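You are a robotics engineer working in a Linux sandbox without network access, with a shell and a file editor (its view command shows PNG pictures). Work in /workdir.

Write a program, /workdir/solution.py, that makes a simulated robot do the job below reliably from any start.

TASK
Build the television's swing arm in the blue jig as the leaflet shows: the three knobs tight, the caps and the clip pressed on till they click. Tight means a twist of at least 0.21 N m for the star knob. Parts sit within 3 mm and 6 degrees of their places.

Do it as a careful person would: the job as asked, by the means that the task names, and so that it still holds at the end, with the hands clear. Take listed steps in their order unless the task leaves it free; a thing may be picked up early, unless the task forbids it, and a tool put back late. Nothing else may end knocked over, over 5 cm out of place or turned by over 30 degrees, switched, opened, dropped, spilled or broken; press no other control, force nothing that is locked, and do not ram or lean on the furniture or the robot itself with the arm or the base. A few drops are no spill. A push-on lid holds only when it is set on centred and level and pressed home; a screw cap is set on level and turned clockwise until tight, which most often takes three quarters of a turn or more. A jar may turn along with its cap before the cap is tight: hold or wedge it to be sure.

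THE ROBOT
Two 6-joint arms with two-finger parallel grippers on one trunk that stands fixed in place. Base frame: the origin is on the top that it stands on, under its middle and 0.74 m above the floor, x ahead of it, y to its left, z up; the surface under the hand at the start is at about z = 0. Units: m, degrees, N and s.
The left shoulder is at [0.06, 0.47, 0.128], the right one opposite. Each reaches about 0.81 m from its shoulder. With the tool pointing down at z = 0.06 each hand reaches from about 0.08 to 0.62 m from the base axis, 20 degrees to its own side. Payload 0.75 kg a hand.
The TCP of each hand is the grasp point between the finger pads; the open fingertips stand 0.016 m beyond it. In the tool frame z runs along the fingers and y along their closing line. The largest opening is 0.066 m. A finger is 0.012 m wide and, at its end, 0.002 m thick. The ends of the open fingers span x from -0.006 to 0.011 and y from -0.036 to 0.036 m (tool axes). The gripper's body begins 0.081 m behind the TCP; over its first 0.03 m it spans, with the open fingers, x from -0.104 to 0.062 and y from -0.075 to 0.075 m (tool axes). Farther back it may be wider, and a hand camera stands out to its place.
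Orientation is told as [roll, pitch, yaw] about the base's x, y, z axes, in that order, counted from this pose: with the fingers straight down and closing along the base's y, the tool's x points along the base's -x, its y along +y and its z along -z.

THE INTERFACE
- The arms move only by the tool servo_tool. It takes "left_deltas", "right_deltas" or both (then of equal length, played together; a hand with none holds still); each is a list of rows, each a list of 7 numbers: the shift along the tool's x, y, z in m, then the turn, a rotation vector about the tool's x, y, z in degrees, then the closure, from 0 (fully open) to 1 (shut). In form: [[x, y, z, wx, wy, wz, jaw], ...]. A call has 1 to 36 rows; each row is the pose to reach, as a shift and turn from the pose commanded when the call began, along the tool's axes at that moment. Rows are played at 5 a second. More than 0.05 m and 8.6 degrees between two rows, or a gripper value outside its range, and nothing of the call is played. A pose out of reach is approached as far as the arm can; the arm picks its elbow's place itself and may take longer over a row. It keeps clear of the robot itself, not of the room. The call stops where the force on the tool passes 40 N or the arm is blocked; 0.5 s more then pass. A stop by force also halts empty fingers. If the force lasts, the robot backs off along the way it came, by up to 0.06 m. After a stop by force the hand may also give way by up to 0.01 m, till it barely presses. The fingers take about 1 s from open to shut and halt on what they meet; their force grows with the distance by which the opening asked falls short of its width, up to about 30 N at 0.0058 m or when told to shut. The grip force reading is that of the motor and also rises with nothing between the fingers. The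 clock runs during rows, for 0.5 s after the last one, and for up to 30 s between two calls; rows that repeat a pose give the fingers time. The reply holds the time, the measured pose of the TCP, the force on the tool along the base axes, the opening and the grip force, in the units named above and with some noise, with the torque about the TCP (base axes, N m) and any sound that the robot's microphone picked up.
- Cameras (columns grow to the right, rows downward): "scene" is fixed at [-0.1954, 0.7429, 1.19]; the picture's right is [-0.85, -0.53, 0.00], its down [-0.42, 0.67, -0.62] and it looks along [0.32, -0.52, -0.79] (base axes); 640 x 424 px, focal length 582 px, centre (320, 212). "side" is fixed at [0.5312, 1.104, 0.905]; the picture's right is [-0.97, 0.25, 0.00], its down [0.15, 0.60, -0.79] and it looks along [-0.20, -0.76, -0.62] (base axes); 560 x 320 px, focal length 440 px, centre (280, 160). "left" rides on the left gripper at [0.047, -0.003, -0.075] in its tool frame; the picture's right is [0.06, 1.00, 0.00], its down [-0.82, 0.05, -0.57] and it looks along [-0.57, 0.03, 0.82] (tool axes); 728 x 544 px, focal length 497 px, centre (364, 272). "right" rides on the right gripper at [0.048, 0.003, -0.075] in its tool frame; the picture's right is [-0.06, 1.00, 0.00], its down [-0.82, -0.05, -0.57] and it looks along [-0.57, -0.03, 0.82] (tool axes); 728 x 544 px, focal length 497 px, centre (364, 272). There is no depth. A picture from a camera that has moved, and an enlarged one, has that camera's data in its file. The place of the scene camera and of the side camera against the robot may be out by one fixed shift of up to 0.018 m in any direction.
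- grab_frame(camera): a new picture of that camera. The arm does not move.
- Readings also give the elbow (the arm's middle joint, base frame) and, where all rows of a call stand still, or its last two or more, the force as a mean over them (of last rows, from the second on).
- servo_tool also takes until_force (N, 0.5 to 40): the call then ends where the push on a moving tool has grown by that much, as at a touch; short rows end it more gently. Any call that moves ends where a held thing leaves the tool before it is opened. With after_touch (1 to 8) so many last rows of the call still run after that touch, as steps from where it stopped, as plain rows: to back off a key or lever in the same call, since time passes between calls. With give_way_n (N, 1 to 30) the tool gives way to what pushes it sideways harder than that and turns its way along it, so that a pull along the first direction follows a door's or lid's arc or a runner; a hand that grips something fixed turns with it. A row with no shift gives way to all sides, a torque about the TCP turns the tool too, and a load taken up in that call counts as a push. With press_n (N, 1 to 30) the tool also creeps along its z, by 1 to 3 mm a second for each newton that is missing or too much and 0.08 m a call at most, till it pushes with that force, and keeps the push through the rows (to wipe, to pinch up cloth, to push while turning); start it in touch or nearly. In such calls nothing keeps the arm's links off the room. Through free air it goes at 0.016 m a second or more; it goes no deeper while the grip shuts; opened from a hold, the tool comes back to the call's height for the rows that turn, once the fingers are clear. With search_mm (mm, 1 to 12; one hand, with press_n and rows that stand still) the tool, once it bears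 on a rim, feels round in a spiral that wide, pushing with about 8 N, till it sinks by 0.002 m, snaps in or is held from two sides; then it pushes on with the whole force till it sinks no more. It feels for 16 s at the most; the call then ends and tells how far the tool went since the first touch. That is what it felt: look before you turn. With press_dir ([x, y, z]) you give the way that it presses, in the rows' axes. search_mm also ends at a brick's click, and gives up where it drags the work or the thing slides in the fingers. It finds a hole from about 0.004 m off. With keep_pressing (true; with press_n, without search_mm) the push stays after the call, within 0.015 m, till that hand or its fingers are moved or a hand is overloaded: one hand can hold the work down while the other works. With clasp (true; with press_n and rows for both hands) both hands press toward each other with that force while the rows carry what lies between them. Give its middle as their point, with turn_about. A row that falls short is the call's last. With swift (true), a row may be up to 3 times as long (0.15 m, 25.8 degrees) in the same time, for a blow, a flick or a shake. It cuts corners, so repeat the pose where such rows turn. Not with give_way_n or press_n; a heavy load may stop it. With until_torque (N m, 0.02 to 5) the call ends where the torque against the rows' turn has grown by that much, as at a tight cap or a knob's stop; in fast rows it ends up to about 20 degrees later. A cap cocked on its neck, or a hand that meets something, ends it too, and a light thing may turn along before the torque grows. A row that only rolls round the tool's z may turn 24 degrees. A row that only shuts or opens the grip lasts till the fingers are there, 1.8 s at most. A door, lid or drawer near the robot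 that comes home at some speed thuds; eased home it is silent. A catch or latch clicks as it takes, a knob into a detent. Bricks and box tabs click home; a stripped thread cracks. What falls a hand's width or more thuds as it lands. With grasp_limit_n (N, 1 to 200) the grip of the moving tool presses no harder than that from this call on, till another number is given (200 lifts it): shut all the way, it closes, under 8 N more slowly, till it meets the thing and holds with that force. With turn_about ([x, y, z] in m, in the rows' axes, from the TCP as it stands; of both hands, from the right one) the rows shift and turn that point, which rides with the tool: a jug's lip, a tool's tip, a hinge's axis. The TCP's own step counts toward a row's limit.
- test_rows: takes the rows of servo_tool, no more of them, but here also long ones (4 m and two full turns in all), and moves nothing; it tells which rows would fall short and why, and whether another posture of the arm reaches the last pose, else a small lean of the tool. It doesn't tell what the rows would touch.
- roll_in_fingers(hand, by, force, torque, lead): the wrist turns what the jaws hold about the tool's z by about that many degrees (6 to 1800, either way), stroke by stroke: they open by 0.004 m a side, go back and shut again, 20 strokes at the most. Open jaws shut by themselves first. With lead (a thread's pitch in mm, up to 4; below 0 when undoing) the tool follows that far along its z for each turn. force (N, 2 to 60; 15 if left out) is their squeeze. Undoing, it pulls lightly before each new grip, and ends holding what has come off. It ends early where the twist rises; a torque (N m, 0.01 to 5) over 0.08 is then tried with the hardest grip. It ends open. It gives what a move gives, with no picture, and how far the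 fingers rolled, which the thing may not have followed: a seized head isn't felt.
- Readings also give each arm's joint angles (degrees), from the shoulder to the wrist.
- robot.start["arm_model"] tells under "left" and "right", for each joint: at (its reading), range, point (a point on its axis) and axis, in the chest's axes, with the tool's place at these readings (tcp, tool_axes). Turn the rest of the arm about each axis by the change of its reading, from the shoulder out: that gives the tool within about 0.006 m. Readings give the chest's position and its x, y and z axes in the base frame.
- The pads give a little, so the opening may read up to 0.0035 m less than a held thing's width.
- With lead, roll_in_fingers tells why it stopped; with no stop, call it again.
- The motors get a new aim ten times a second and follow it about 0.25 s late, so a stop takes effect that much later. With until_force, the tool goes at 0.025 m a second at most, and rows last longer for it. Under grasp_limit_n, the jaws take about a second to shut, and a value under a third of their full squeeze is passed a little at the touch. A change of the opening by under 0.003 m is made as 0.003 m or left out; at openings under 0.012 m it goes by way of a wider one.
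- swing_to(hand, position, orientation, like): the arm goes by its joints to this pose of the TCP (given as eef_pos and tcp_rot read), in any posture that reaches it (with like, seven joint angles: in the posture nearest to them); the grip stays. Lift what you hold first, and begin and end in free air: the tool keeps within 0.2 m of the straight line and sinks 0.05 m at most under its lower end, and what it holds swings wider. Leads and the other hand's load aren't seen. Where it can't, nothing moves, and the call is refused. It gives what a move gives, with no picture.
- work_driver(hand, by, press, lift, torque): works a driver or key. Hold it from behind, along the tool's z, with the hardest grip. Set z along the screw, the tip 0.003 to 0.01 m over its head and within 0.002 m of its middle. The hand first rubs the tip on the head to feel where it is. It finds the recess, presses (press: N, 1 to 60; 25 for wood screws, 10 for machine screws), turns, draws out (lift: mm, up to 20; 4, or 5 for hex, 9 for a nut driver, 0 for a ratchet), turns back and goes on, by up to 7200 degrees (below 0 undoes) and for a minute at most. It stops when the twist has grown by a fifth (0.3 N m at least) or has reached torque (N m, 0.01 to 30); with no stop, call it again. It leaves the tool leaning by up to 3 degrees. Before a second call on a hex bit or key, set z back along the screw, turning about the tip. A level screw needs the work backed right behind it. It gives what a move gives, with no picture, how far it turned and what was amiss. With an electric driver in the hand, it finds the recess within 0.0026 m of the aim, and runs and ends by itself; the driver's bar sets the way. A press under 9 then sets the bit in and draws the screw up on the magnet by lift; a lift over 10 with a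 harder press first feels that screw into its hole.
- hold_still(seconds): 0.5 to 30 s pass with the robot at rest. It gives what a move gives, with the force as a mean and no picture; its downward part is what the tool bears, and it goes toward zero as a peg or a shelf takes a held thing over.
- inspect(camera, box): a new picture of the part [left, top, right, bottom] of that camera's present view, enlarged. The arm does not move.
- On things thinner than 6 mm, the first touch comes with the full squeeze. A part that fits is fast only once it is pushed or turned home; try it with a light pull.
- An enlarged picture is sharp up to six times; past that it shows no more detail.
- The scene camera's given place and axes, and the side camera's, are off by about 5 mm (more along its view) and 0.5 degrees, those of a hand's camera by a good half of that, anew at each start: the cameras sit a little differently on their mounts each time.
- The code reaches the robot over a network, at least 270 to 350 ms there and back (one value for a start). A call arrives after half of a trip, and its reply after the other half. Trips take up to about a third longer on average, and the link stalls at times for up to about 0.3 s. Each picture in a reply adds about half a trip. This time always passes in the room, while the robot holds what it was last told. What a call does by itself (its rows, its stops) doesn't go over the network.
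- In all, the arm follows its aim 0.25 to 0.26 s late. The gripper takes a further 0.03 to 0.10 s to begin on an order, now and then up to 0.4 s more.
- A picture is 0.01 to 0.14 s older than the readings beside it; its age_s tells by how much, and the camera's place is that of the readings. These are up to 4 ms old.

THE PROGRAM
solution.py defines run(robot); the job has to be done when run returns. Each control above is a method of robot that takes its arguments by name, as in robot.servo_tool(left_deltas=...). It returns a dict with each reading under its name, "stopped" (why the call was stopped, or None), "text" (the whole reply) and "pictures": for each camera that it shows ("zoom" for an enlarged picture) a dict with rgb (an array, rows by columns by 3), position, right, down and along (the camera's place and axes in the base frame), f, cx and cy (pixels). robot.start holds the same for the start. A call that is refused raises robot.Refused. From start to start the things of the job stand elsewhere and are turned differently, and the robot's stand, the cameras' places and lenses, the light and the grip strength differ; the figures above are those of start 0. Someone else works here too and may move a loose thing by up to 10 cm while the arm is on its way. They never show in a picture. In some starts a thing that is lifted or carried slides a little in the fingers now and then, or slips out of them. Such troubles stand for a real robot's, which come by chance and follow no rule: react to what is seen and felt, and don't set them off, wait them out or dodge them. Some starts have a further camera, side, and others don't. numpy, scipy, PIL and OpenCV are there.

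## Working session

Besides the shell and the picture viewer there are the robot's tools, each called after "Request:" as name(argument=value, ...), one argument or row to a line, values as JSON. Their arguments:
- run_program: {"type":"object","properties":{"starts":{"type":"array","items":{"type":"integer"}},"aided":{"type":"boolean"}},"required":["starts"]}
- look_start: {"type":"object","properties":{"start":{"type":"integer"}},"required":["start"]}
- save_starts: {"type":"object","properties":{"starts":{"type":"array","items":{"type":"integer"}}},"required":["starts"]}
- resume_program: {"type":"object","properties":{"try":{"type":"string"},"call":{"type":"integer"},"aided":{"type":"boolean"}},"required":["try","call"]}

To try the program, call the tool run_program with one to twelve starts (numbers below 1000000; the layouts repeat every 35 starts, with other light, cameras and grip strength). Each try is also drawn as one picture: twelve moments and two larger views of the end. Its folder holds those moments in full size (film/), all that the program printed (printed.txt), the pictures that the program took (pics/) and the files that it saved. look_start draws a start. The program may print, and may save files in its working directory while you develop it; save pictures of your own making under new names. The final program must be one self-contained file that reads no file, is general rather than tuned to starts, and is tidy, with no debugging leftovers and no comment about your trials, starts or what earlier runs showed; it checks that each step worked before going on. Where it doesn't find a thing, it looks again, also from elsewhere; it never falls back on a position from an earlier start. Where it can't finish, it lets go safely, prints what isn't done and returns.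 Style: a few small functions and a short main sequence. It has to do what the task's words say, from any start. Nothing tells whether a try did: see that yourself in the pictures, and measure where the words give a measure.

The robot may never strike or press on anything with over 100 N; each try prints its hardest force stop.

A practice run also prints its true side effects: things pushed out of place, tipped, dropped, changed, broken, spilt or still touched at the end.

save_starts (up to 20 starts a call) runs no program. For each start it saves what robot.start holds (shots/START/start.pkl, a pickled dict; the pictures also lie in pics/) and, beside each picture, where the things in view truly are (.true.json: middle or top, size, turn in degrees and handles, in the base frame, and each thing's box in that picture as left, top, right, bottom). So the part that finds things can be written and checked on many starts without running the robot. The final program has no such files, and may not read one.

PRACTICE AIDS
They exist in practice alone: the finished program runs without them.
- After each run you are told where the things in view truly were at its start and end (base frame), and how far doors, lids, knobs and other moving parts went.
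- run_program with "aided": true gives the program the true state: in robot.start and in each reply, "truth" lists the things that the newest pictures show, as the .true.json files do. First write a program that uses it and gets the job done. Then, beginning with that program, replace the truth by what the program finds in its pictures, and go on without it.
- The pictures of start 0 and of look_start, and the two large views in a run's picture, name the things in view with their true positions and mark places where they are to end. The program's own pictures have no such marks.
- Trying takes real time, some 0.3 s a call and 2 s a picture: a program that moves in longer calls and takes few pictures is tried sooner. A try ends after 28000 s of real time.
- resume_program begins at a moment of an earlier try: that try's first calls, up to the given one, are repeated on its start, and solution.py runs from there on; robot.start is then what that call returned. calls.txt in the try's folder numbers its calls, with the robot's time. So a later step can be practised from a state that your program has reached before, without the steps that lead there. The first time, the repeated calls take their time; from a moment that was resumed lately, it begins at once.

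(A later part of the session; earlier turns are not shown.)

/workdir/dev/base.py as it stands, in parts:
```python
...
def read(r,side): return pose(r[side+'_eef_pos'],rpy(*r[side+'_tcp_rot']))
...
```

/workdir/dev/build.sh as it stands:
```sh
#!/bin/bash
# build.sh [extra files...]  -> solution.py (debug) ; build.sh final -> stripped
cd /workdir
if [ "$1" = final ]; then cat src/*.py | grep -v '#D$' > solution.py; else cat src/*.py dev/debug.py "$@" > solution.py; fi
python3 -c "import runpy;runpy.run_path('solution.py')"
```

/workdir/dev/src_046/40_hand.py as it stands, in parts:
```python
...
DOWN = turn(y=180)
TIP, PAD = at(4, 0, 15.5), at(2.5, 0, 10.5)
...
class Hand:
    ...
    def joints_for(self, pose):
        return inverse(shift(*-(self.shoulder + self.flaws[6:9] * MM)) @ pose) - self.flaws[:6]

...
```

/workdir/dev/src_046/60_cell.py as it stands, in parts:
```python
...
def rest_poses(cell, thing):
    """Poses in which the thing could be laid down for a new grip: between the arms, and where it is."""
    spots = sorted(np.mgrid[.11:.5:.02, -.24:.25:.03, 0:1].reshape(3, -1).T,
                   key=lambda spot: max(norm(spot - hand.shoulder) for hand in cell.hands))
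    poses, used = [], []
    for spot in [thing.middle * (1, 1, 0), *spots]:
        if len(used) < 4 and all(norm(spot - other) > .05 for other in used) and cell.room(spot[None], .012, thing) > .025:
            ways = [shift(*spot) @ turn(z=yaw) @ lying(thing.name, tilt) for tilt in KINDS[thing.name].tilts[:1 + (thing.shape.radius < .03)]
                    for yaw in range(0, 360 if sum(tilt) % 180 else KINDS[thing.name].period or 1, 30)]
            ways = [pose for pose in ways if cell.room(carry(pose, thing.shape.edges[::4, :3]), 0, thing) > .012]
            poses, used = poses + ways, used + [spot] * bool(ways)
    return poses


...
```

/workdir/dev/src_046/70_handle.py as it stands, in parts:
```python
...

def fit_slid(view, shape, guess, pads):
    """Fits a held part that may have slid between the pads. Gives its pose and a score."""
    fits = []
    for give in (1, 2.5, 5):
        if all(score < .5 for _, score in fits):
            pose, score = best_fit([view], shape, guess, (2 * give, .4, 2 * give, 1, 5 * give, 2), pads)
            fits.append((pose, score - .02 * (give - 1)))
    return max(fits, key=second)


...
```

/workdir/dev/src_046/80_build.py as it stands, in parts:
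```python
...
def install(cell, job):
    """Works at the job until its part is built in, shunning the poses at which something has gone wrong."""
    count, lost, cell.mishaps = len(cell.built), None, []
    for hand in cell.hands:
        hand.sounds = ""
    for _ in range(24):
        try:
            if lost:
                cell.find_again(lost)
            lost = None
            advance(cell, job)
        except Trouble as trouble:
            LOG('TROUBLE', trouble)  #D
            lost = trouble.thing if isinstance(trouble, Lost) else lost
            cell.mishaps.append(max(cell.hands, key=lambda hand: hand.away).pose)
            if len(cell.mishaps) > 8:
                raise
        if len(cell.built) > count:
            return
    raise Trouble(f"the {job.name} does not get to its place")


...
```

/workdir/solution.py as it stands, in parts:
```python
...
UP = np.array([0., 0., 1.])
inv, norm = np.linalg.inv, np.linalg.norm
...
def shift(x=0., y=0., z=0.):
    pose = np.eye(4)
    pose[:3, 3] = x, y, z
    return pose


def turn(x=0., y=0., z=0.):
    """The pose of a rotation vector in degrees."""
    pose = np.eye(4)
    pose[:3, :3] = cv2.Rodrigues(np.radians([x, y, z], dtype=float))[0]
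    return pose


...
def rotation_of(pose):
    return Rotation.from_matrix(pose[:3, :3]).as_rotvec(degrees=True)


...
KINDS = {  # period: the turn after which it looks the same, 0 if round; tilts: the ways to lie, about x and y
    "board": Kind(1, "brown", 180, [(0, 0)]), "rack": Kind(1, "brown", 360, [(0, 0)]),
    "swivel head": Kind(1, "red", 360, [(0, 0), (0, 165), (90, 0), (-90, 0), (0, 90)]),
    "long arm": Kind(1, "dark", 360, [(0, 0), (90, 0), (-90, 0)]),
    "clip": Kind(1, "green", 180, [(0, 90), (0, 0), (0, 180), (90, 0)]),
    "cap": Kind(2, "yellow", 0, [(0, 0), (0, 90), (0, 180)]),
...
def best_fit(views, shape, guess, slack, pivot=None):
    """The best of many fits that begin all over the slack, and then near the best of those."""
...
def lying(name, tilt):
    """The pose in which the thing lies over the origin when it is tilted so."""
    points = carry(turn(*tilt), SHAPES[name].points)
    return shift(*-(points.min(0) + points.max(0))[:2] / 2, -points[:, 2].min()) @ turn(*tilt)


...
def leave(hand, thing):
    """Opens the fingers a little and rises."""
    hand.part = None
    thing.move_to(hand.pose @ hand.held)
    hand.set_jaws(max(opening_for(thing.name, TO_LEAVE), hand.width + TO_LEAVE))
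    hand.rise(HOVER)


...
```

```bash
cd /workdir && python3 - <<'E'
p='src/80_build.py'
s=open(p).read()
s=s.replace("""    except Trouble as trouble:
        print(f"Stopped because""","""    except Exception as trouble:  # Whatever the reason, the hands must still let go and leave.
        print(f"Stopped because""")
open(p,'w').write(s)
E
dev/build.sh final && dev/py dev/undef.py; wc -l solution.py; grep -nE "#D|LOG|SHOW|TRUE\(|SAVE|open\(|truth|print\(" solution.py; awk 'length>135' solution.py | wc -l; sed -n 1,130p solution.py
```

```text
unused: [] []
1831 solution.py
1830:        print(f"Stopped because {trouble}. Not done:", *(job.name + "," for job in todo), "squaring the head.")
3
"""Builds the television's swing arm in its jig."""
import collections
import contextlib
import copy
import functools
import itertools

import cv2
import numpy as np
from scipy import ndimage
from scipy.optimize import least_squares
from scipy.spatial import ConvexHull
from scipy.spatial.distance import cdist
from scipy.spatial.transform import Rotation

MM = 1e-3
UNITS = np.array([MM, MM, MM, 1, 1, 1])
UP = np.array([0., 0., 1.])
inv, norm = np.linalg.inv, np.linalg.norm


class Trouble(Exception):
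    """A step did not work out."""


class Lost(Trouble):
    """A thing is not where it was believed to be."""

    def __init__(self, thing):
        super().__init__(f"the {thing.name} has got lost")
        self.thing = thing


# ---------------------------------------------------------------- poses

def shift(x=0., y=0., z=0.):
    pose = np.eye(4)
    pose[:3, 3] = x, y, z
    return pose


def turn(x=0., y=0., z=0.):
    """The pose of a rotation vector in degrees."""
    pose = np.eye(4)
    pose[:3, :3] = cv2.Rodrigues(np.radians([x, y, z], dtype=float))[0]
    return pose


def at(x=0., y=0., z=0., yaw=0.):
    """A level pose, in millimetres and degrees."""
    return shift(x * MM, y * MM, z * MM) @ turn(z=yaw)


def carry(pose, points):
    return points @ pose[:3, :3].T + pose[:3, 3]


def rotation_of(pose):
    return Rotation.from_matrix(pose[:3, :3]).as_rotvec(degrees=True)


def yaw_of(pose):
    return np.degrees(np.arctan2(pose[1, 0], pose[0, 0]))


def levelled(pose, place=None):
    """The pose with only its yaw left, at its own place or at that of another pose."""
    return shift(*(pose if place is None else place)[:3, 3]) @ turn(z=yaw_of(pose))


def nudged(pose, step):
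    """The pose shifted (m) and turned about its own origin (degrees), along the base axes."""
    out = turn(*step[3:]) @ pose
    out[:3, 3] = pose[:3, 3] + step[:3]
    return out


def gap(pose, goal):
    """The step that nudges pose onto goal."""
    return np.r_[goal[:3, 3] - pose[:3, 3], rotation_of(goal @ inv(pose))]


def unit(vectors):
    return vectors / (norm(vectors, axis=-1, keepdims=True) + 1e-12)


def first(pair):
    return pair[0]


def second(pair):
    return pair[1]


def leading(scored, count):
    """The items with the best scores."""
    return [item for item, _ in sorted(scored, key=second, reverse=True)[:count]]


def circle(count):
    angles = (np.arange(count) + .5) * 2 * np.pi / count
    return np.c_[np.cos(angles), np.sin(angles), np.zeros(count)]


# ---------------------------------------------------------------- shapes

class Shape:
    """The edges of a thing and the convex solids that hide them. It is drawn up in millimetres."""

    def __init__(self, spacing=2.):
        self.spacing = spacing
        self.edges, self.marks = np.zeros((0, 6)), np.zeros((0, 6))
        self.flanks = np.zeros((0, 7))
        self.solids, self.points = [], np.zeros((0, 3))

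    def _add(self, points, tangents, frame, drawn):
        rows = np.c_[carry(frame, points * MM), unit(tangents) @ frame[:3, :3].T]
        if drawn:
            self.marks = np.r_[self.marks, rows]
        else:
            self.edges = np.r_[self.edges, rows]

    def _along(self, a, b):
        count = int(norm(b - a) / self.spacing + .37) + 1
        return a + np.outer((np.arange(count) + .5) / count, b - a), np.tile(b - a, (count, 1))

    def path(self, corners, frame=np.eye(4), drawn=True):
        corners = np.array(corners, float)
        for a, b in zip(corners, corners[1:]):
            self._add(*self._along(a, b), frame, drawn)
```

```bash
cd /workdir && sed -n 130,590p solution.py
```

```text
            self._add(*self._along(a, b), frame, drawn)
        return self

    def ring(self, radius, z, frame=np.eye(4), drawn=True):
        spokes = circle(max(12, int(6.3 * radius / self.spacing)))
        self._add(spokes * radius + UP * z, np.cross(UP, spokes), frame, drawn)
        return self

    def solid(self, outline, low, high, frame=np.eye(4)):
        """An upright body on a convex, counter-clockwise outline."""
        corners = np.array(outline, float)[:, :2]
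        sides = np.roll(corners, -1, 0) - corners
        normals = np.r_[unit(np.c_[sides[:, 1], -sides[:, 0], 0 * sides[:, 0]]), [UP, -UP]]
        offsets = np.r_[(normals[:-2, :2] * corners).sum(1), high, -low] * MM
        self.solids.append(np.c_[normals, -offsets] @ inv(frame))
        self.points = np.r_[self.points, carry(frame, np.array([(*xy, z) for xy in corners for z in (low, high)]) * MM)]
        return self

    def hull(self, corners):
        self.solids.append(np.unique(ConvexHull(np.array(corners) * MM).equations.round(7), axis=0))
        self.points = np.r_[self.points, np.array(corners) * MM]
        return self

    def prism(self, outline, low, high, frame=np.eye(4)):
        for z in (low, high):
            self.path([(*corner, z) for corner in [*outline, outline[0]]], frame, False)
        for corner in outline:
            self.path([(*corner, low), (*corner, high)], frame, False)
        return self.solid(outline, low, high, frame)

    def box(self, x0, x1, y0, y1, low, high, frame=np.eye(4)):
        return self.prism([(x0, y0), (x1, y0), (x1, y1), (x0, y1)], low, high, frame)

    def rod(self, radius, low, high, frame=np.eye(4)):
        centres, axes = self._along(UP * low, UP * high)
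        rows = np.c_[carry(frame, centres * MM), unit(axes) @ frame[:3, :3].T, [radius * MM] * len(axes)]
        self.flanks = np.r_[self.flanks, rows]
        self.ring(radius, low, frame, False).ring(radius, high, frame, False)
        return self.solid(circle(20 if radius > 9 else 12) * radius * 1.01, low, high, frame)

    def join(self, other, pose=np.eye(4)):
        for name in ("edges", "marks", "flanks"):
            rows = getattr(other, name)
            rows = np.c_[carry(pose, rows[:, :3]), rows[:, 3:6] @ pose[:3, :3].T, rows[:, 6:]]
            setattr(self, name, np.r_[getattr(self, name), rows])
        self.solids += [planes @ inv(pose) for planes in other.solids]
        self.points = np.r_[self.points, carry(pose, other.points)]
        return self

    def crop(self, spot, radius):
        """Keeps the lines near the spot."""
        for name in ("edges", "marks", "flanks"):
            rows = getattr(self, name)
            setattr(self, name, rows[norm(rows[:, :3] - spot, axis=1) < radius])
        return self

    def middle(self):
        return (self.points.min(0) + self.points.max(0)) / 2

    def radius(self):
        return norm(self.points - self.middle, axis=1).max()

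    def samples(self):
        """Points that are spread evenly over it, a little way in from its edges."""
        _, rows = np.unique((self.edges[:, :3] * 5 / self.radius).round(), axis=0, return_index=True)
        return self.edges[rows, :3] * .9 + self.middle * .1

    def planes(self):
        return np.concatenate(self.solids), np.cumsum([0] + [len(planes) for planes in self.solids[:-1]])

    def distance(self, points):
        """About how far the points lie outside the shape."""
        planes, starts = self.planes
        heights = planes[:, :3] @ points.reshape(-1, 3).T + planes[:, 3:]
        return np.min([heights[a:b].max(0) for a, b in zip(starts, [*starts[1:], None])], 0).reshape(points.shape[:-1])

    def trimmed(self):
        """Drops the edges that are buried in the shape or flush with its faces."""
        points, tangents = self.edges[:, None, :3], self.edges[:, None, 3:]
        across = unit(np.cross(tangents, [.31, .57, .76]))
        spokes = circle(16) * .7 * MM
        around = points + spokes[:, :1] * across + spokes[:, 1:2] * np.cross(tangents, across)
        inside = (self.distance(around) < 1e-6).sum(1)
        self.edges = self.edges[(abs(inside - 8) > 1) & (inside < 15)]
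        return self

    def hides(self, eye, points):
        planes, starts = self.planes
        ahead = self.middle - eye
        hidden = (unit(points - eye) @ ahead) ** 2 > ahead @ ahead - (self.radius + MM) ** 2
        if hidden.any():
            room = -(planes[:, :3] @ eye + planes[:, 3] + .25 * MM).astype(np.float32)[:, None]
            rate = planes[:, :3].astype(np.float32) @ (points[hidden] - eye).astype(np.float32).T + 1e-12
            share = room / rate
            enter, leave = np.where(rate < 0, share, 0), np.where(rate > 0, share, 1)
            hidden[hidden] = np.any([enter[a:b].max(0) < np.minimum(leave[a:b].min(0), 1)
                                     for a, b in zip(starts, [*starts[1:], None])], 0)
        return hidden

    def outline(self, eye):
        """Points and tangents of all its lines as seen from the eye, hidden or not."""
        centres, axes, radii = self.flanks[:, :3], self.flanks[:, 3:6], self.flanks[:, 6:]
        aside = np.cross(axes, eye - centres)
        lean = np.minimum(radii / (norm(aside, axis=1, keepdims=True) + 1e-9), 1)
        aside = unit(aside)
        middle, half = centres + radii * lean * np.cross(aside, axes), radii * np.sqrt(1 - lean ** 2) * aside
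        seen = lean[:, 0] < 1
        rows = np.r_[self.edges, self.marks, np.c_[middle + half, axes][seen], np.c_[middle - half, axes][seen]]
        return rows[:, :3], rows[:, 3:]


# ---------------------------------------------------------------- the things
# A part's origin lies on the face that it sits on, with z up as it is built in.

SIDEWAYS = turn(z=90) @ turn(x=90)
WASHER, FLANGE, LINK, BOSS, POST = 4, 3, 22, 22.5, 48.5
FIRST_SEAT = at(z=33, yaw=-14)
NEXT_SEAT = {"long arm": at(140, 0, BOSS, 40), "short arm": at(110, 0, BOSS, -76)}
RESTS = {"long arm": 118.3, "short arm": 88.4, "swivel head": 27.2}
STUDS, STUD_GAP, TAB = at(47, 0, BOSS), 19, 5.5
SHEET, SHEET_MIDDLE = 3.4, at(15.3, 0, 8)
CLIP_SEAT = at(70, 0, LINK + .8)


def with_post(shape, seat):
    return shape.rod(5.9, 0, 27.5, seat).rod(3.8, 27.5, POST - .5, seat)


def jig_shape():
    shape = Shape(3).box(-64.6, 325, -82.9, 56.4, 0, 11.3).box(-64.6, -49.6, -47.5, 47.5, 11.3, 81)
    shape.box(-49.6, -45, -38, 38, 14, 78).box(-45, 0, -17.7, 17.7, 11.3, 33).rod(17.7, 11.3, 33)
    for x in (-30, 310.6):
        for y in (-69.7, 47.1):
            shape.rod(4.3, 11.3, 14.1, at(x, y))
    frame = FIRST_SEAT
    for link, out in RESTS.items():
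        frame = frame @ at(z=WASHER + FLANGE)
        shape.box(-4.75, 4.75, -18.8, 18.8, 11.3 - frame[2, 3] / MM, 0, frame @ at(out))
        for side in (0, 180):
            horn = [(12.9, 0), (18.8, 0), (18.8, 11.2), (16, 11.2), (12.9, 6.2)]
            shape.prism(horn, -4.75, 4.75, frame @ at(out, yaw=side) @ SIDEWAYS)
        frame = frame @ NEXT_SEAT.get(link, np.eye(4))
    return with_post(shape, FIRST_SEAT).trimmed()


def link_shape(length):
    shape = Shape(2.5).rod(16.9, 0, LINK).rod(16.9, 0, BOSS, at(length)).box(0, length, -11.7, 11.7, 0, LINK)
    return with_post(shape.ring(9.05, LINK), at(length, z=BOSS)).trimmed()


def head_shape():
    shape = Shape().rod(16.95, 0, LINK).box(0, 40, -11.7, 11.7, 0, LINK).box(37, 58, -27.8, 27.8, 0, BOSS)
    for y in (STUD_GAP, -STUD_GAP):
        shape.rod(3.9, 0, 16.3, STUDS @ at(y=y))
    return shape.ring(9.15, LINK).trimmed()


def knob_shape():
    shape = Shape(1.5).solid(circle(12) * 15.7, 5.5, 17).rod(6.3, 0, 5.5).ring(6.3, 17).ring(4.2, 17).ring(4.2, 0)
    angles = np.linspace(0, 2 * np.pi, 61)
    radii = 15.5 + 1.2 * np.cos(6 * angles)
    for z in (5.5, 17):
        shape.path(np.c_[radii * np.cos(angles), radii * np.sin(angles), z + 0 * angles])
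    return shape


def plate_shape():
    shape = Shape(2.5).box(-SHEET / 2, SHEET / 2, -56.4, 56.4, -47.4, 47.4, SHEET_MIDDLE).box(-9, 13.6, -28, 28, 0, TAB)
    for side in (1, -1):
        for end in (1, -1):
            shape.ring(4.25, TAB * (end > 0), at(y=side * STUD_GAP))
            for face in (1, -1):
                shape.ring(2.3, face * SHEET / 2, SHEET_MIDDLE @ at(0, 37.5 * side, 37.5 * end) @ SIDEWAYS)
    return shape.trimmed()


def tab_shape():
    """What shows best of the plate from above: the top of its tab."""
    shape = Shape(1.2).path([(13, -28, TAB), (-9, -28, TAB), (-9, 28, TAB), (13, 28, TAB)])
    shape.solid([(13.6, -56.4), (17, -56.4), (17, 56.4), (13.6, 56.4)], -39.4, 55.4)
    return shape.ring(4.25, TAB, at(y=STUD_GAP)).ring(4.25, TAB, at(y=-STUD_GAP))


def clip_shape():
    shape = Shape(1.5).box(-7.6, 7.6, -15.4, 15.4, 0, 2.9).box(-7.6, 7.6, -8.8, 8.8, 11, 13.9)
    for side in (0, 180):
        shape.box(-7.6, 7.6, 12.6, 15.4, -13.5, 0, at(yaw=side)).box(-7.6, 7.6, 5.7, 8.8, 2.9, 11, at(yaw=side))
    return shape.trimmed()


def board_shape():
    shape = Shape(3).box(-94.8, 94.8, -55.9, 55.9, 0, 7.6)
    for x, y in itertools.product((-64, 0, 64), (-32, 32)):
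        shape.solid(circle(8) * 10, 7.6, 18, at(x, y))
    return shape


def rack_shape():
    shape = Shape(3).box(-40, 16, -60, 60, 0, 5.8)
    return shape.box(2, 6.8, -60, 60, 5.8, 22.7).box(-6.8, -2, -60, 60, 5.8, 22.7).trimmed()


def leaflet_shape():
    shape = Shape(5).box(0, 3, -210, 210, 0, 297, at(z=3) @ turn(y=31))
    return shape.solid([(5, 0), (300, 0), (150, 235)], -210, 210, turn(x=90))


def bench_shape():
    """The bench's top, with the walls behind it and to its right."""
    shape = Shape(20).path([(-710, -432, 0), (710, -432, 0), (710, 432, 0), (-710, 432, 0), (-710, -432, 0)])
    return shape.solid(circle(4) * 1000 + (1427, 0, 0), 0, 900).solid(circle(4) * 1000 + (0, 1150, 0), 0, 900)


@functools.lru_cache(8)
def finger_shape(width, margin=0.):
    """The fingers in the tool's frame, as the hand's camera sees them."""
    shape = Shape(1.5)
    for side in (1, -1):
        corners = np.array([(16, 17.8, -20.5), (8.9, 1.6, 15.5), (8.9, 0, 15.5), (-1, 0, 15.5), (-22.9, 6.2, -44.5),
                            (-34, 9, -75), (-34, 43, -75), (27, 43, -75), (27, 9, -75)])
        knuckle = np.array([(x, y, z) for x, z in ((15, -28), (24, -35), (26, -48), (15, -80)) for y in (4, 60)])
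        corners, knuckle = ((points + (0, width / 2 / MM, 0)) * (1, side, 1) for points in (corners, knuckle))
        shape.path(corners[:5]).path(corners[[2, 3, 2, 3]])
        for points in (corners, knuckle):
            shape.hull(np.concatenate([points + margin * step for step in np.r_[np.eye(3), -np.eye(3)]]))
    return shape


SHAPES = {
    "jig": jig_shape(), "rack": rack_shape(), "leaflet": leaflet_shape(), "bench": bench_shape(),
    "pole": Shape(20).rod(55, 0, 45).rod(45, 45, 700), "arm's foot": Shape(20).rod(105, 0, 125).rod(88, 125, 165),
    "board": board_shape(),
    "long arm": link_shape(140), "short arm": link_shape(110), "swivel head": head_shape(),
    "nylon washer": Shape(1.5).rod(16, 0, WASHER).ring(6.3, WASHER),
    "steel washer": Shape(1.5).rod(15, 0, WASHER).ring(4.35, WASHER),
    "bush": Shape(1.5).rod(14, 0, 2.8).rod(8.73, 2.8, 22.8).ring(6.2, 22.8).ring(6.2, 0).trimmed(),
    "knob": knob_shape(), "plate": plate_shape(), "cap": Shape(1.2).rod(7.3, 0, 12.8).ring(4.2, 0),
    "clip": clip_shape(), "tab": tab_shape(),
}

Kind = collections.namedtuple("Kind", "count colour period tilts")
KINDS = {  # period: the turn after which it looks the same, 0 if round; tilts: the ways to lie, about x and y
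    "board": Kind(1, "brown", 180, [(0, 0)]), "rack": Kind(1, "brown", 360, [(0, 0)]),
    "swivel head": Kind(1, "red", 360, [(0, 0), (0, 165), (90, 0), (-90, 0), (0, 90)]),
    "long arm": Kind(1, "dark", 360, [(0, 0), (90, 0), (-90, 0)]),
    "clip": Kind(1, "green", 180, [(0, 90), (0, 0), (0, 180), (90, 0)]),
    "cap": Kind(2, "yellow", 0, [(0, 0), (0, 90), (0, 180)]),
    "bush": Kind(3, "brown", 0, [(0, 0), (0, 105), (0, 180)]),
    "knob": Kind(3, "dark", 60, [(0, 0), (0, 180), (90, 0)]),
    "nylon washer": Kind(3, "grey", 0, [(0, 0)]), "steel washer": Kind(3, "grey", 0, [(0, 0)]),
    "short arm": Kind(1, "grey", 360, [(0, 0), (90, 0), (-90, 0)]),
    "plate": Kind(1, "grey", 360, [(0, 90), (0, -61), (0, -114), (0, -90), (20, -88, -20)]),
}


class Thing:
    def __init__(self, name, pose, shape=None):
        self.name, self.shape = name, shape or SHAPES[name]
        self.move_to(pose)

    def move_to(self, pose):
        self.pose, self.back, self.middle = pose, inv(pose), carry(pose, self.shape.middle)

    def distance(self, points):
        return self.shape.distance(carry(self.back, points))

    def touches(self, other):
        return self.distance(carry(other.pose, other.shape.edges[:, :3])).min() < .012

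    def hides(self, eye, points):
        return self.shape.hides(carry(self.back, eye), carry(self.back, points))


# ---------------------------------------------------------------- pictures

COLOURS = {  # the least and the most hue (degrees, from -60), saturation and brightness against the surroundings
    "blue": ((190, .25, .1), (235, 1, 2)), "green": ((85, .25, .08), (165, 1, 2)),
    "yellow": ((41, .35, .3), (68, 1, 2)), "brown": ((17, .3, .1), (48, 1, 2)),
    "red": ((-20, .33, .15), (14, 1, 2)), "grey": ((-60, 0, 0), (300, .24, 9)),
    "dark": ((-60, 0, 0), (300, .35, .66)), "black": ((-60, 0, 0), (300, 1, .48)),
}


class View:
    """A picture with the pose of its camera."""

    def __init__(self, picture):
        self.rgb, self.f = picture["rgb"], picture["f"]
        self.centre = np.array([picture["cx"], picture["cy"]]) - .5
        self.pose = shift(*picture["position"])
        axes = np.c_[picture["right"], picture["down"], picture["along"]]
        self.pose[:3, :3] = Rotation.from_matrix(axes).as_matrix()
        self.screens = []

    @functools.lru_cache(5)
    def tone(self):
        return np.log(cv2.GaussianBlur(self.rgb.astype(np.float32), (0, 0), .8) + 30)

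    @functools.lru_cache(4)
    def ridges(self):
        """Padded half-size maps of the edges that run in each of eight directions."""
        small = cv2.resize(self.tone(), None, fx=.5, fy=.5, interpolation=cv2.INTER_AREA)
        dx, dy = (cv2.Scharr(small, -1, *order) / 32 for order in ((1, 0), (0, 1)))
        total = (dx ** 2 + dy ** 2).sum(2)
        shares = [((dx * c + dy * s) ** 2).sum(2) / (total + 1e-9) for c, s, _ in circle(16)[:8].tolist()]
        return [np.pad(share ** 3 * total / (total + .07 ** 2), 120) for share in shares]

    @functools.lru_cache(26)
    def mask(self, colour):
        """The pixels of that colour, or those near an edge."""
        if colour == "edge":
            edges = cv2.morphologyEx(self.tone(), cv2.MORPH_GRADIENT, np.ones((3, 3))).max(2)
            return cv2.dilate(edges, np.ones((5, 5))) > .09
        shades = cv2.cvtColor(cv2.blur(self.rgb, (3, 3)) / self.hand.cast.astype(np.float32), cv2.COLOR_RGB2HSV)
        shades[..., 0] = (shades[..., 0] + 60) % 360 - 60
        shades[..., 2] /= ndimage.grey_closing(shades[..., 2], 201) + 1
        return cv2.inRange(shades, *COLOURS[colour]) > 0

    def has(self, colour, points):
        columns, rows = self.project(points).round().astype(int).T
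        return self.mask(colour)[rows, columns]

    def project(self, points):
        local = carry(inv(self.pose), points)
        return self.centre + self.f * local[..., :2] / np.maximum(local[..., 2:], 1e-4)

    def ground(self, pixels, height=0.):
        """Where the rays through the pixels meet a level plane."""
        flat = (np.asarray(pixels) - self.centre) / self.f
        rays = flat @ self.pose[:3, :2].T + self.pose[:3, 2]
        return self.pose[:3, 3] + rays * (height - self.pose[2, 3]) / np.minimum(rays[..., 2:], -1e-3)

    def frames(self, points, margin=3):
        pixels = self.project(points)
        return ((pixels > margin) & (pixels < np.array(self.rgb.shape[1::-1]) - 1 - margin)).all(-1)

    def shows(self, points):
        """Which points lie in the picture, and not behind one of the known things that screen it."""
        seen, eye = self.frames(points), self.pose[:3, 3]
        if self.screens and seen.any():
            aheads = np.array([thing.middle for thing in self.screens]) - eye
            nearest = (aheads ** 2).sum(1) - ((unit(points[seen] - eye) @ aheads.T) ** 2).max(0)
            for thing, miss in zip(self.screens, nearest):
                if miss < thing.shape.radius ** 2:
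                    seen[seen] = ~thing.hides(eye, points[seen])
        return seen

    def lines(self, shape, pose):
        """The shape's lines that show in the picture, in its own frame."""
        eye = carry(inv(pose), self.pose[:3, 3])
        points, tangents = shape.outline(eye)
        seen = self.shows(carry(pose, points))
        seen[seen] = ~shape.hides(eye, points[seen])
        return points[seen], tangents[seen]

    def trace(self, lines, pose):
        """The lines' pixels and the directions across them."""
        points, tangents = lines
        pixels = self.project(carry(pose, points))
        ahead = unit(self.project(carry(pose, points + 1e-4 * tangents)) - pixels)
        return pixels, ahead[:, ::-1] * (1, -1)

    def contrast(self, pixels, normals, reach):
        """The edge strength across each line, from -reach to reach pixels."""
        spots = pixels[:, None] + np.arange(-reach - 1, reach + 2)[:, None] * normals[:, None]
        ahead = (normals[:, ::-1] * (1, -1))[:, None]
        tones = sum(cv2.remap(self.tone(), (spots + k * ahead).astype(np.float32), None, cv2.INTER_LINEAR,
                              borderMode=cv2.BORDER_REPLICATE) for k in (-1.5, 0, 1.5))
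        return norm(tones[:, 2:] - tones[:, :-2], axis=2) / 6

    def nearest_edges(self, pixels, normals, spread):
        """For each line the offset to the likeliest edge, and a weight for it."""
        reach = int(2.5 * spread) + 2
        profile = self.contrast(pixels, normals, reach)
        before, peak, after = profile[:, :-2], profile[:, 1:-1], profile[:, 2:]
        offsets = np.arange(1 - reach, reach) + (before - after) / (2 * np.minimum(before + after - 2 * peak, -1e-6))
        strength = peak ** 2 / (peak ** 2 + .035 ** 2) * (.8 + .2 * np.minimum(peak / .2, 1))
        weights = strength * np.exp(-.5 * (offsets / spread) ** 2) * ((peak >= before) & (peak > after))
        best = np.arange(len(pixels)), weights.argmax(1)
        return np.clip(offsets[best], -reach, reach), weights[best]

    def best_slide(self, pixels, normals, reach):
        """The shift in pixels that lays the lines on edges best, and how well it does so."""
        reach, ridges = min(int(reach / 2), 119), self.ridges()
        kinds = (np.arctan2(normals[:, 1], normals[:, 0]) % np.pi / np.pi * 8).astype(int) % 8
        every = len(pixels) // 250 + 1
        corners = np.round((pixels[::every] - .5) / 2).astype(int) + 120 - reach
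        score = sum(ridges[k][v:v + 2 * reach + 1, u:u + 2 * reach + 1]
                    for k, (u, v) in zip(kinds[::every], corners)) / len(corners)
        _, best, _, spot = cv2.minMaxLoc(score)
        return 2. * (np.array(spot) - reach), best


def slide(view, shape, pose, reach):
    """The pose moved level, by up to about reach, to where the shape's lines meet edges best; with a score."""
    lines = view.lines(shape, pose)
    if len(lines[0]) < 8:
        return pose, 0.
    middle = carry(pose, lines[0].mean(0))
    step, score = view.best_slide(*view.trace(lines, pose), reach * view.f / norm(middle - view.pose[:3, 3]))
    return shift(*(view.ground(view.project(middle) + step, middle[2]) - middle)) @ pose, score


def fit(views, shape, guess, slack, spread=4., pivot=None, jolt=0.):
    """Lays the shape's lines on the edges that are within about spread pixels. The slack tells how far the guess
    may be off, as three shifts (mm) and turns (degrees) about the pivot. Gives the pose and the share of lines met."""
    pivot = shift(*carry(guess, shape.middle)) if pivot is None else pivot
    shape, pose = Shape().join(shape, inv(pivot) @ guess), pivot @ nudged(np.eye(4), jolt * UNITS * slack)
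    scale = np.array(slack) * ([MM] * 3 + [np.pi / 180] * 3)
    for round_, spread in enumerate([*np.geomspace(spread, 1, int(3 * np.log(spread)) + 2), 1]):
        if round_ % 3 == 0:
            sights = [(view, view.lines(shape, pose)) for view in views]
            sights = [sight for sight in sights if len(sight[1][0]) >= 8]
        if not sights:
            return guess, 0.
        terms = [edge_terms(view, lines, pose, spread) for view, lines in sights]
        slopes, offsets, weights = (np.concatenate(column) for column in zip(*terms))
        slopes = slopes * scale
        strayed = gap(np.eye(4), inv(pivot) @ pose) / UNITS / slack
        trust = weights * min(1., 150 / len(weights)) / spread
        step = np.linalg.solve(slopes.T * trust @ slopes + np.eye(6), slopes.T * trust @ offsets - strayed) * scale
        pose = pose @ shift(*step[:3]) @ turn(*np.degrees(step[3:]))
    return pose @ inv(pivot) @ guess, weights.mean()


def best_fit(views, shape, guess, slack, pivot=None):
    """The best of many fits that begin all over the slack, and then near the best of those."""
    pivot = shift(*carry(guess, shape.middle)) if pivot is None else pivot
    jolts = np.r_[np.zeros((1, 6)), np.random.default_rng(0).normal(size=(15, 6))]
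    best = max((fit(views, shape, guess, slack, 9, pivot, jolt) for jolt in jolts), key=second)
    near = gap(np.eye(4), inv(pivot) @ best[0] @ inv(guess) @ pivot) / UNITS / slack
    return max(best, *(fit(views, shape, guess, slack, 4, pivot, near - .3 * jolt) for jolt in jolts[:10]), key=second)


def met_all_round(view, shape, pose):
    """The share of the shape's lines that meet edges, marked down if it is only those of some directions."""
    pixels, normals = view.trace(view.lines(shape, pose), pose)
    if len(pixels) < 8:
        return 0.
    met, across = view.nearest_edges(pixels, normals, 1.)[1], (normals @ circle(16)[:8, :2].T) ** 4
    return min(met.mean(), 1.8 * (met @ across / (across.sum(0) + 2)).min())


def edge_terms(view, lines, pose, spread):
    """How each line moves with the pose, how far it lies from its edge, and that edge's weight."""
    pixels, normals = view.trace(lines, pose)
    relative = inv(view.pose) @ pose
    local = carry(relative, lines[0])
    pull = np.c_[normals, -(normals * local[:, :2]).sum(1) / local[:, 2]] * view.f / local[:, 2:] @ relative[:3, :3]
    return np.c_[pull, np.cross(lines[0], pull)], *view.nearest_edges(pixels, normals, spread)


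# ---------------------------------------------------------------- the arms

DOWN = turn(y=180)
TIP, PAD = at(4, 0, 15.5), at(2.5, 0, 10.5)
OPEN, HIGH = .066, .26
```

```bash
cd /workdir && awk 'length>132 {print FILENAME": "FNR": "length": "$0}' src/*.py | grep -v '#D$'; cat src/50_calibrate.py src/55_search.py | grep -v '#D$'
```

```text
src/40_hand.py: 102: 134:         ways = (self.joints_for(shift(*(UP * max(height - pose[2, 3], 0) + inward * pull)) @ pose) for pull in np.arange(0, .2, .003))
src/60_cell.py: 212: 141:             ways = [shift(*spot) @ turn(z=yaw) @ lying(thing.name, tilt) for tilt in KINDS[thing.name].tilts[:1 + (thing.shape.radius < .03)]
src/70_handle.py: 61: 138:             pose, score = best_fit([view], shape, pads @ turn(y=tilt) @ inv(pads) @ guess, (2 * give, .4, 2 * give, 1, 5 * give, 2), pads)
src/70_handle.py: 104: 136:     ends += [(shift(*carry(pose, thing.shape.middle)[:2]) @ turn(z=yaw) @ lying(thing.name, rotation_of(hang)), 2 * abs(hang[2, 2]) - 5)
src/70_handle.py: 123: 134:         pinches = {skew: hinge @ at(0, 0, 2 * half - 11) @ turn(y=skew) @ turn(z=side) @ DOWN @ inv(PAD) for skew in range(0, 51, 10)}
# ---------------------------------------------------------------- getting to know the arms

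SURVEY = [(.30, 0, 0), (.30, -15, 60), (.22, -15, 120), (.32, -15, 110), (.38, -45, 60), (.46, -50, 60),
          (.38, -60, 25), (.46, -72, 0), (.46, -42, -50), (.46, -45, -120), (.22, -5, -120), (.22, -45, -60)]


def survey(hand, aside=0):
    """Pictures of the hand's side of the bench from high up."""
    side, views = np.sign(hand.shoulder[1]), []
    for reach, bearing, twist in SURVEY:
        goal = shift(*hand.shoulder[:2], HIGH) @ turn(z=side * bearing) @ shift(reach) @ turn(z=side * twist + aside)
        hand.swing(goal @ DOWN)
        views.append(hand.look())
    return views


def find_eye(hand, views):
    """Sets the camera's place on the hand by the open fingers, which stand out in the mean of the views,
    and its colour cast by the grey bench."""
    mean = copy.copy(views[0])
    mean.rgb = np.exp(sum(np.log(view.rgb + np.float32(30)) for view in views) / len(views)) - 30
    mean.pose, mean.screens = hand.mount, []
    fingers = finger_shape(OPEN)
    starts = [hand.mount @ at(*step) @ inv(hand.mount) for step in np.mgrid[-6:7:4, -6:7:4, -12:13:6].reshape(3, -1).T]
    pose, score = max((fit([mean], fingers, start, (20, 20, 20, .3, .3, .3), 18, TIP) for start in starts), key=second)
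    if score < .8:
        raise Trouble(f"the {hand.side} fingers are not seen well")
    hand.eye = inv(pose) @ hand.mount
    tones = np.log(np.concatenate([view.rgb[:150:6, ::6].reshape(-1, 3) for view in views]) + 1.)
    tones = tones[(tones.min(1) > 4.3) & (tones.max(1) < 5.4)]
    tints = tones - tones.mean(1, keepdims=True)
    hand.cast = np.exp(np.median(tints[norm(tints - np.median(tints, 0), axis=1) < .12], 0))


def guess_jig(views):
    """The two ways in which the jig may lie on the large blue patch before the robot."""
    grid = np.mgrid[100:550:6, -420:420:6, 11:12].T[0] * MM
    votes = np.zeros(grid.shape[:2])
    for view in views:
        seen = view.shows(grid)
        votes[seen] += view.has("blue", grid[seen]) - .5
    labels, count = ndimage.label(ndimage.binary_opening(votes > 0, iterations=3))
    if not count:
        raise Trouble("the jig is not in sight")
    patch = grid[labels == np.bincount(labels[labels > 0]).argmax()]
    middle, (length, breadth), yaw = cv2.minAreaRect(patch[:, :2].astype(np.float32) / MM)
    return [at(*middle, 0, yaw + 90 * (length < breadth) + flip) @ at(-130, 13) for flip in (0, 180)]


def sighting(view, shape, pose, doubt):
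    """Where a large shape seems to be, from a camera that may be off by so many degrees; with a score."""
    yaws = np.arange(-(doubt // 2), doubt // 2 + 1) * 2.5
    start, _ = max((slide(view, shape, pose @ turn(z=yaw), .012 * doubt) for yaw in yaws), key=second)
    return fit([view], shape, start, np.array([4, 4, 4, .8, .8, .8]) * doubt, 3 + 2.5 * doubt)


def calibrate(hands, views, jig, sightings):
    """Sets the flaws of both arms so that their sightings of the jig agree. Gives the jig's pose."""
    traces = []
    for view, (pose, score) in zip(views, sightings):
        points, tangents = view.lines(SHAPES["jig"], pose)
        if score > .45 and len(points) > 150:
            every = len(points) // 50
            traces.append((view, points[::every], *view.trace((points[::every], tangents[::every]), pose)))
    if any(sum(view.hand is hand for view, *_ in traces) < 2 for hand in hands):
        raise Trouble("the jig is not seen well")

    def errors(values):
        for hand, flaws in zip(hands, values[3:].reshape(2, -1)):
            hand.flaws = flaws
        return np.concatenate([hand.oddness() for hand in hands] + [
            np.arcsinh(((view.hand.placed(view).project(carry(jig @ at(*values[:2], 0, values[2]), points))
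                         - pixels) * normals).sum(1) / 3) / 1.5 for view, points, pixels, normals in traces])

    values = least_squares(errors, np.r_[0, 0, 0, hands[0].flaws, hands[1].flaws], ftol=1e-3).x
    errors(values)
    for view in views:
        view.hand.placed(view)
    return jig @ at(*values[:2], 0, values[2])


def find_jig(hands, views):
    ways = [(jig, [sighting(view, SHAPES["jig"], jig, 4) for view in views]) for jig in guess_jig(views)]
    jig = calibrate(hands, views, *max(ways, key=lambda way: sum(map(second, way[1]))))
    return calibrate(hands, views, jig, [sighting(view, SHAPES["jig"], jig, 1) for view in views])


# ---------------------------------------------------------------- finding the things

BENCH_GRID = np.mgrid[-680:680:6, -340:400:6, 0:1].T[0] * MM
CLEAR, DOUBTFUL = .52, .35
FLOORS = {"jig": .0113, "board": .0076, "rack": .0058}


def lying(name, tilt):
    """The pose in which the thing lies over the origin when it is tilted so."""
    points = carry(turn(*tilt), SHAPES[name].points)
    return shift(*-(points.min(0) + points.max(0))[:2] / 2, -points[:, 2].min()) @ turn(*tilt)


def spun(shape, pose, yaw):
    """The pose turned about the upright through the shape's middle."""
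    middle = shift(*carry(pose, shape.middle))
    return middle @ turn(z=yaw) @ inv(middle) @ pose


def named(things, name):
    return next(thing for thing in things if thing.name == name)


def screened(view, things):
    view.screens = view.screens[:1] + things
    return view


def likely_spots(views, colour, radius, known):
    """Where the views, taken together, show a patch of that colour and size; the clearest comes first."""
    grid = carry(named(known, "bench").pose @ at(z=4), BENCH_GRID)
    for thing in known:
        if thing.name in FLOORS:
            grid[thing.distance(grid) < 0, 2] += FLOORS[thing.name]
    votes, weights = np.zeros((2, *grid.shape[:2]))
    for view in views:
        distances = norm(grid - view.pose[:3, 3], axis=2)
        seen = (distances < .7) & (grid[..., 0] > .02)
        seen[seen] = view.shows(grid[seen])
        seen = ndimage.binary_erosion(seen, iterations=2 if colour == "edge" else 1)
        votes[seen] += view.has(colour, grid[seen]) / distances[seen] ** 4
        weights[seen] += 1 / distances[seen] ** 4
    if colour == "edge":
        votes *= np.where(grid[..., 2] > .006, .4, 1) * (ndimage.morphological_gradient(grid[..., 2], 3) < MM)
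    size = min(radius, .075) / .006
    share = np.subtract(*(ndimage.gaussian_filter(votes / (weights + 1), size * k) for k in (.58, 1.7)))
    peaks = (share == ndimage.maximum_filter(share, int(size) * 2 + 1)) & (share > .01)
    return grid[peaks][np.argsort(-share[peaks])] - .004 * UP


def colour_match(view, name, pose):
    """How well the thing's outline at this pose agrees with the patch of its colour, from 0 to 1."""
    shape, eye = SHAPES[name], view.pose[:3, 3]
    middle = carry(pose, shape.middle)
    spots = middle + np.mgrid[-1:1:30j, -1:1:30j].reshape(2, -1).T * 1.2 * shape.radius @ view.pose[:3, :2].T
    inside = shape.hides(carry(inv(pose), eye), carry(inv(pose), 2 * spots - eye)).reshape(30, 30)
    seen = view.shows(view.ground(view.project(spots), middle[2])) & ndimage.binary_dilation(inside, iterations=4).ravel()
    coloured, inside = view.has(KINDS[name].colour, spots[seen]), inside.ravel()[seen]
    whole = .85 * inside.sum() if KINDS[name].colour == "grey" else .6 * (coloured | inside).sum()
    return min(1., (coloured & inside).sum() / (1 + whole))


def in_sight(view, name, pose):
    """One if most of the thing is in sight, and less as more of it is screened. The plate may cover its rack."""
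    return min(1., view.shows(carry(pose, SHAPES[name].samples)).mean() / (.35 if name == "rack" else .7))


def plausible(name, pose, floor, known):
    """One if the thing rests on the floor, and less as it hovers, reaches into something or has its colour from wood."""
    thing = Thing(name, pose)
    points, lowest = carry(pose, thing.shape.edges[:, :3]), carry(pose, thing.shape.points)[:, 2].min()
    depths = [-other.distance(points).min() for other in known if other.name in ("jig", *KINDS)]
    on_wood = any(other.distance(thing.middle * (1, 1, 0)) < .005 for other in known if other.name in ("board", "rack"))
    return np.clip(2 - max(-lowest, lowest - floor, *depths) / .008, 0, .7 if on_wood and KINDS[name].colour == "brown" else 1)


def best_views(views, spot, radius):
    """The views that show most of the ground about the spot, and from nearest."""
    ring = spot + np.r_[circle(8), circle(4) / 2] * radius + UP * .025
    worths = np.array([view.shows(ring).mean() ** 2 / norm(spot - view.pose[:3, 3]) for view in views])
    return [views[k] for k in np.argsort(-worths)[:3] if worths[k] >= .5 * worths.max()]


def credit(views, name, pose, floor):
    """How well the views bear out the thing at this pose, each of them being a little off in its own way."""
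    shape = SHAPES[name]
    fits = [(view, fit([view], shape, slide(view, shape, pose, .007)[0], (2, 2, 1, .5, .5, 1), 2)[0]) for view in views]
    sights = np.array([in_sight(view, name, pose) for view in views])
    colours = [colour_match(view, name, seen) for view, seen in fits]
    lines = np.average([met_all_round(view, shape, seen) for view, seen in fits], weights=sights + 1e-6)
    return lines * max(sights * colours) * plausible(name, pose, floor, views[0].screens)


def recognise(views, name, spot, reach, tilts):
    """The pose near the spot at which the views show the thing best, with a score. The plate may be propped up."""
    shape, kind = SHAPES[name], KINDS[name]
    views = best_views(views, spot, shape.radius * .7)
    step = 5 if shape.radius > .06 else 10 if shape.radius > .03 else 15
    tries = [slide(views[0], shape, shift(*spot) @ turn(z=yaw) @ lying(name, tilt), reach) for tilt in tilts
             for yaw in range(0, 360 if sum(tilt) % 180 else kind.period or 1, step)]
    tries = [slide(views[0], shape, spun(shape, pose, yaw), reach / 2) for pose in leading(tries, 12)
             for yaw in (-step / 2, 0, step / 2)]
    slack = (8, 8, 6, 10, 10, 6) if name == "plate" else (5, 5, 1, .5, .5, 6)
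    fits = [fit(views[:1], shape, pose, slack, 3) for pose in leading(tries, 12)]
    if name == "plate":
        views = best_views(views, carry(leading(fits, 1)[0], shape.middle), shape.radius)
        fits = [best_fit(views[:1], shape, pose, slack) for pose in leading(fits, 12)[::4]]
    alike = [view for view in views if view.hand is views[0].hand]
    poses = [fit(alike, shape, pose, slack, 3)[0] for pose in leading(fits, 4)]
    poses += [fit(alike, shape, spun(shape, pose, 180), slack, 3)[0] for pose in poses if name in NEXT_SEAT]
    return max(((pose, credit(views, name, pose, spot[2])) for pose in poses), key=second)


def find_all(views, name, known, count, least):
    """Up to so many things of this name that the views show beside the known ones, with at least that score."""
    views, kind, finds = [screened(view, known) for view in views], KINDS[name], []
    cues = ["edge"] if kind.colour == "grey" else [kind.colour] + ["edge"] * (least < CLEAR)
    spots = [spot for cue in cues for spot in likely_spots(views, cue, SHAPES[name].radius, known)[:count + 3]]
    for tilts, spot in itertools.product((kind.tilts[:1], kind.tilts[1:]), spots):
        if tilts and sum(score > .7 for _, score in finds) < count:
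            pose, score = recognise(views, name, spot, .01 + SHAPES[name].radius * .7, tilts)
            finds = sorted(finds + [(Thing(name, pose), score)], key=second, reverse=True)
            finds = [(thing, score) for k, (thing, score) in enumerate(finds) if score > least
                     and all(norm(other.middle - thing.middle) > thing.shape.radius for other, _ in finds[:k])]
    return [thing for thing, _ in finds[:count]]


def robot_parts(hands):
    return [Thing("pole", np.eye(4))] + [Thing("arm's foot", shift(*hand.shoulder[:2])) for hand in hands]


def find_furniture(hands, views, jig):
    """The jig, the robot's feet, the bench and the leaflet that stands behind the jig."""
    things = [Thing("jig", jig), *robot_parts(hands)]
    views = [screened(view, things) for view in views]
    leaflet, behind = SHAPES["leaflet"], jig @ at(130, 215, 0, 90)
    tries = [slide(view, leaflet, behind @ at(0, y, 0, yaw), .06) for view in best_views(views, behind[:3, 3], .15)
             for y in (-100, 0, 100) for yaw in range(-30, 31, 3)]
    guesses = leading(tries, 24)
    for _ in range(3):  # Its printed columns look like its ends.
        pose, score = max((fit(views, leaflet, guess, (20, 20, 2, .5, 1, 3), 8) for guess in guesses), key=second)
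        guesses = [pose @ at(0, y) for y in range(-100, 101, 20)]
    return things + [Thing("bench", jig @ at(145, 28)), Thing("leaflet", pose)]


def find_washers(views, board):
    """The washers on the board's pegs: a row of white nylon ones and a row of steel ones."""
    ways = []
    for yaw in (0, 180):
        places = [(name, carry(board.pose @ turn(z=yaw), np.array([x, y, 18]) * MM)) for x in (-64, 0, 64)
                  for name, y in (("nylon washer", 32), ("steel washer", -32))]
        finds = [(name, *recognise(views, name, spot, .006, [(0, 0)])) for name, spot in places]
        ways.append(([Thing(name, pose) for name, pose, score in finds if score > .5], sum(score for *_, score in finds)))
    return max(ways, key=second)[0]


def find_things(views, known):
    """The known things and all the loose ones that the views show: first the clear ones, then the doubtful."""
    things = list(known)
    for least, (name, kind) in itertools.product((CLEAR, DOUBTFUL), KINDS.items()):
        missing = kind.count - sum(thing.name == name for thing in things)
        found = find_all(views, name, things, missing, least) if missing > 0 and (least == CLEAR or "washer" not in name) else []
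        things += found + (find_washers(views, *found) if found and name == "board" else [])
    return things
```

```bash
cd /workdir && python3 - <<'E'
def sub(p,a,b):
    s=open(p).read(); assert s.count(a)==1,(p,a); open(p,'w').write(s.replace(a,b))
sub('src/40_hand.py',"""        ways = (self.joints_for(shift(*(UP * max(height - pose[2, 3], 0) + inward * pull)) @ pose) for pull in np.arange(0, .2, .003))
""","""        lift = UP * max(height - pose[2, 3], 0)
        ways = (self.joints_for(shift(*(lift + inward * pull)) @ pose) for pull in np.arange(0, .2, .003))
""")
sub('src/60_cell.py',"""    poses, used = [], []
""","""    poses, used, tilts = [], [], KINDS[thing.name].tilts[:1 + (thing.shape.radius < .03)]
""")
sub('src/60_cell.py',"for tilt in KINDS[thing.name].tilts[:1 + (thing.shape.radius < .03)]\n","for tilt in tilts\n")
sub('src/70_handle.py',"""            pose, score = best_fit([view], shape, pads @ turn(y=tilt) @ inv(pads) @ guess, (2 * give, .4, 2 * give, 1, 5 * give, 2), pads)
""","""            pose, score = best_fit([view], shape, pads @ turn(y=tilt) @ inv(pads) @ guess, slack_in_grip(give), pads)
""")
sub('src/70_handle.py',"guess, (2 * give, .4, 2 * give, 1, 5 * give, 2), pads)","guess, slack_in_grip(give), pads)")
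sub('src/70_handle.py',"def fit_slid(",'''def slack_in_grip(give):
    """A held part gives way only in the plane of the pads."""
    return 2 * give, .4, 2 * give, 1, 5 * give, 2


def fit_slid(''')
sub('src/70_handle.py',"""lying(thing.name, rotation_of(hang)), 2 * abs(hang[2, 2]) - 5)
             for pose in rests[::1 + len(rests) // 12] for""","""lying(thing.name, rotation_of(hang)),
              2 * abs(hang[2, 2]) - 5) for pose in rests[::1 + len(rests) // 12] for""")
sub('src/70_handle.py',"@ DOWN @ inv(PAD) for skew in range(0, 51, 10)}","@ DOWN @ inv(PAD)\n                   for skew in range(0, 51, 10)}")
E
dev/build.sh final && dev/py dev/undef.py; wc -l solution.py; awk 'length>132' solution.py | wc -l; diff -r dev/src_046 src | grep '^[<>]' | cut -c1-170; rm -rf dev/src_047; cp -r src dev/src_047; cp solution.py dev/final_047.py; md5sum solution.py
```

```text
unused: [] []
1838 solution.py
0
<         ways = (self.joints_for(shift(*(UP * max(height - pose[2, 3], 0) + inward * pull)) @ pose) for pull in np.arange(0, .2, .003))
>         lift = UP * max(height - pose[2, 3], 0)
>         ways = (self.joints_for(shift(*(lift + inward * pull)) @ pose) for pull in np.arange(0, .2, .003))
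<     poses, used = [], []
>     poses, used, tilts = [], [], KINDS[thing.name].tilts[:1 + (thing.shape.radius < .03)]
<             ways = [shift(*spot) @ turn(z=yaw) @ lying(thing.name, tilt) for tilt in KINDS[thing.name].tilts[:1 + (thing.shape.radius < .03)]
>             ways = [shift(*spot) @ turn(z=yaw) @ lying(thing.name, tilt) for tilt in tilts
> def slack_in_grip(give):
>     """A held part gives way only in the plane of the pads."""
>     return 2 * give, .4, 2 * give, 1, 5 * give, 2
> 
> 
<             pose, score = best_fit([view], shape, guess, (2 * give, .4, 2 * give, 1, 5 * give, 2), pads)
>             pose, score = best_fit([view], shape, guess, slack_in_grip(give), pads)
<             pose, score = best_fit([view], shape, pads @ turn(y=tilt) @ inv(pads) @ guess, (2 * give, .4, 2 * give, 1, 5 * give, 2), pads)
>             pose, score = best_fit([view], shape, pads @ turn(y=tilt) @ inv(pads) @ guess, slack_in_grip(give), pads)
<     ends += [(shift(*carry(pose, thing.shape.middle)[:2]) @ turn(z=yaw) @ lying(thing.name, rotation_of(hang)), 2 * abs(hang[2, 2]) - 5)
<              for pose in rests[::1 + len(rests) // 12] for hang in hangs for yaw in range(0, 360, 45)]
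>     ends += [(shift(*carry(pose, thing.shape.middle)[:2]) @ turn(z=yaw) @ lying(thing.name, rotation_of(hang)),
>               2 * abs(hang[2, 2]) - 5) for pose in rests[::1 + len(rests) // 12] for hang in hangs for yaw in range(0, 360, 45)]
<         pinches = {skew: hinge @ at(0, 0, 2 * half - 11) @ turn(y=skew) @ turn(z=side) @ DOWN @ inv(PAD) for skew in range(0, 51, 10)}
>         pinches = {skew: hinge @ at(0, 0, 2 * half - 11) @ turn(y=skew) @ turn(z=side) @ DOWN @ inv(PAD)
>                    for skew in range(0, 51, 10)}
<     except Trouble as trouble:
>     except Exception as trouble:  # Whatever the reason, the hands must still let go and leave.
c84b51cb50abd5cd5fe1e2974bd6ade9  solution.py
```

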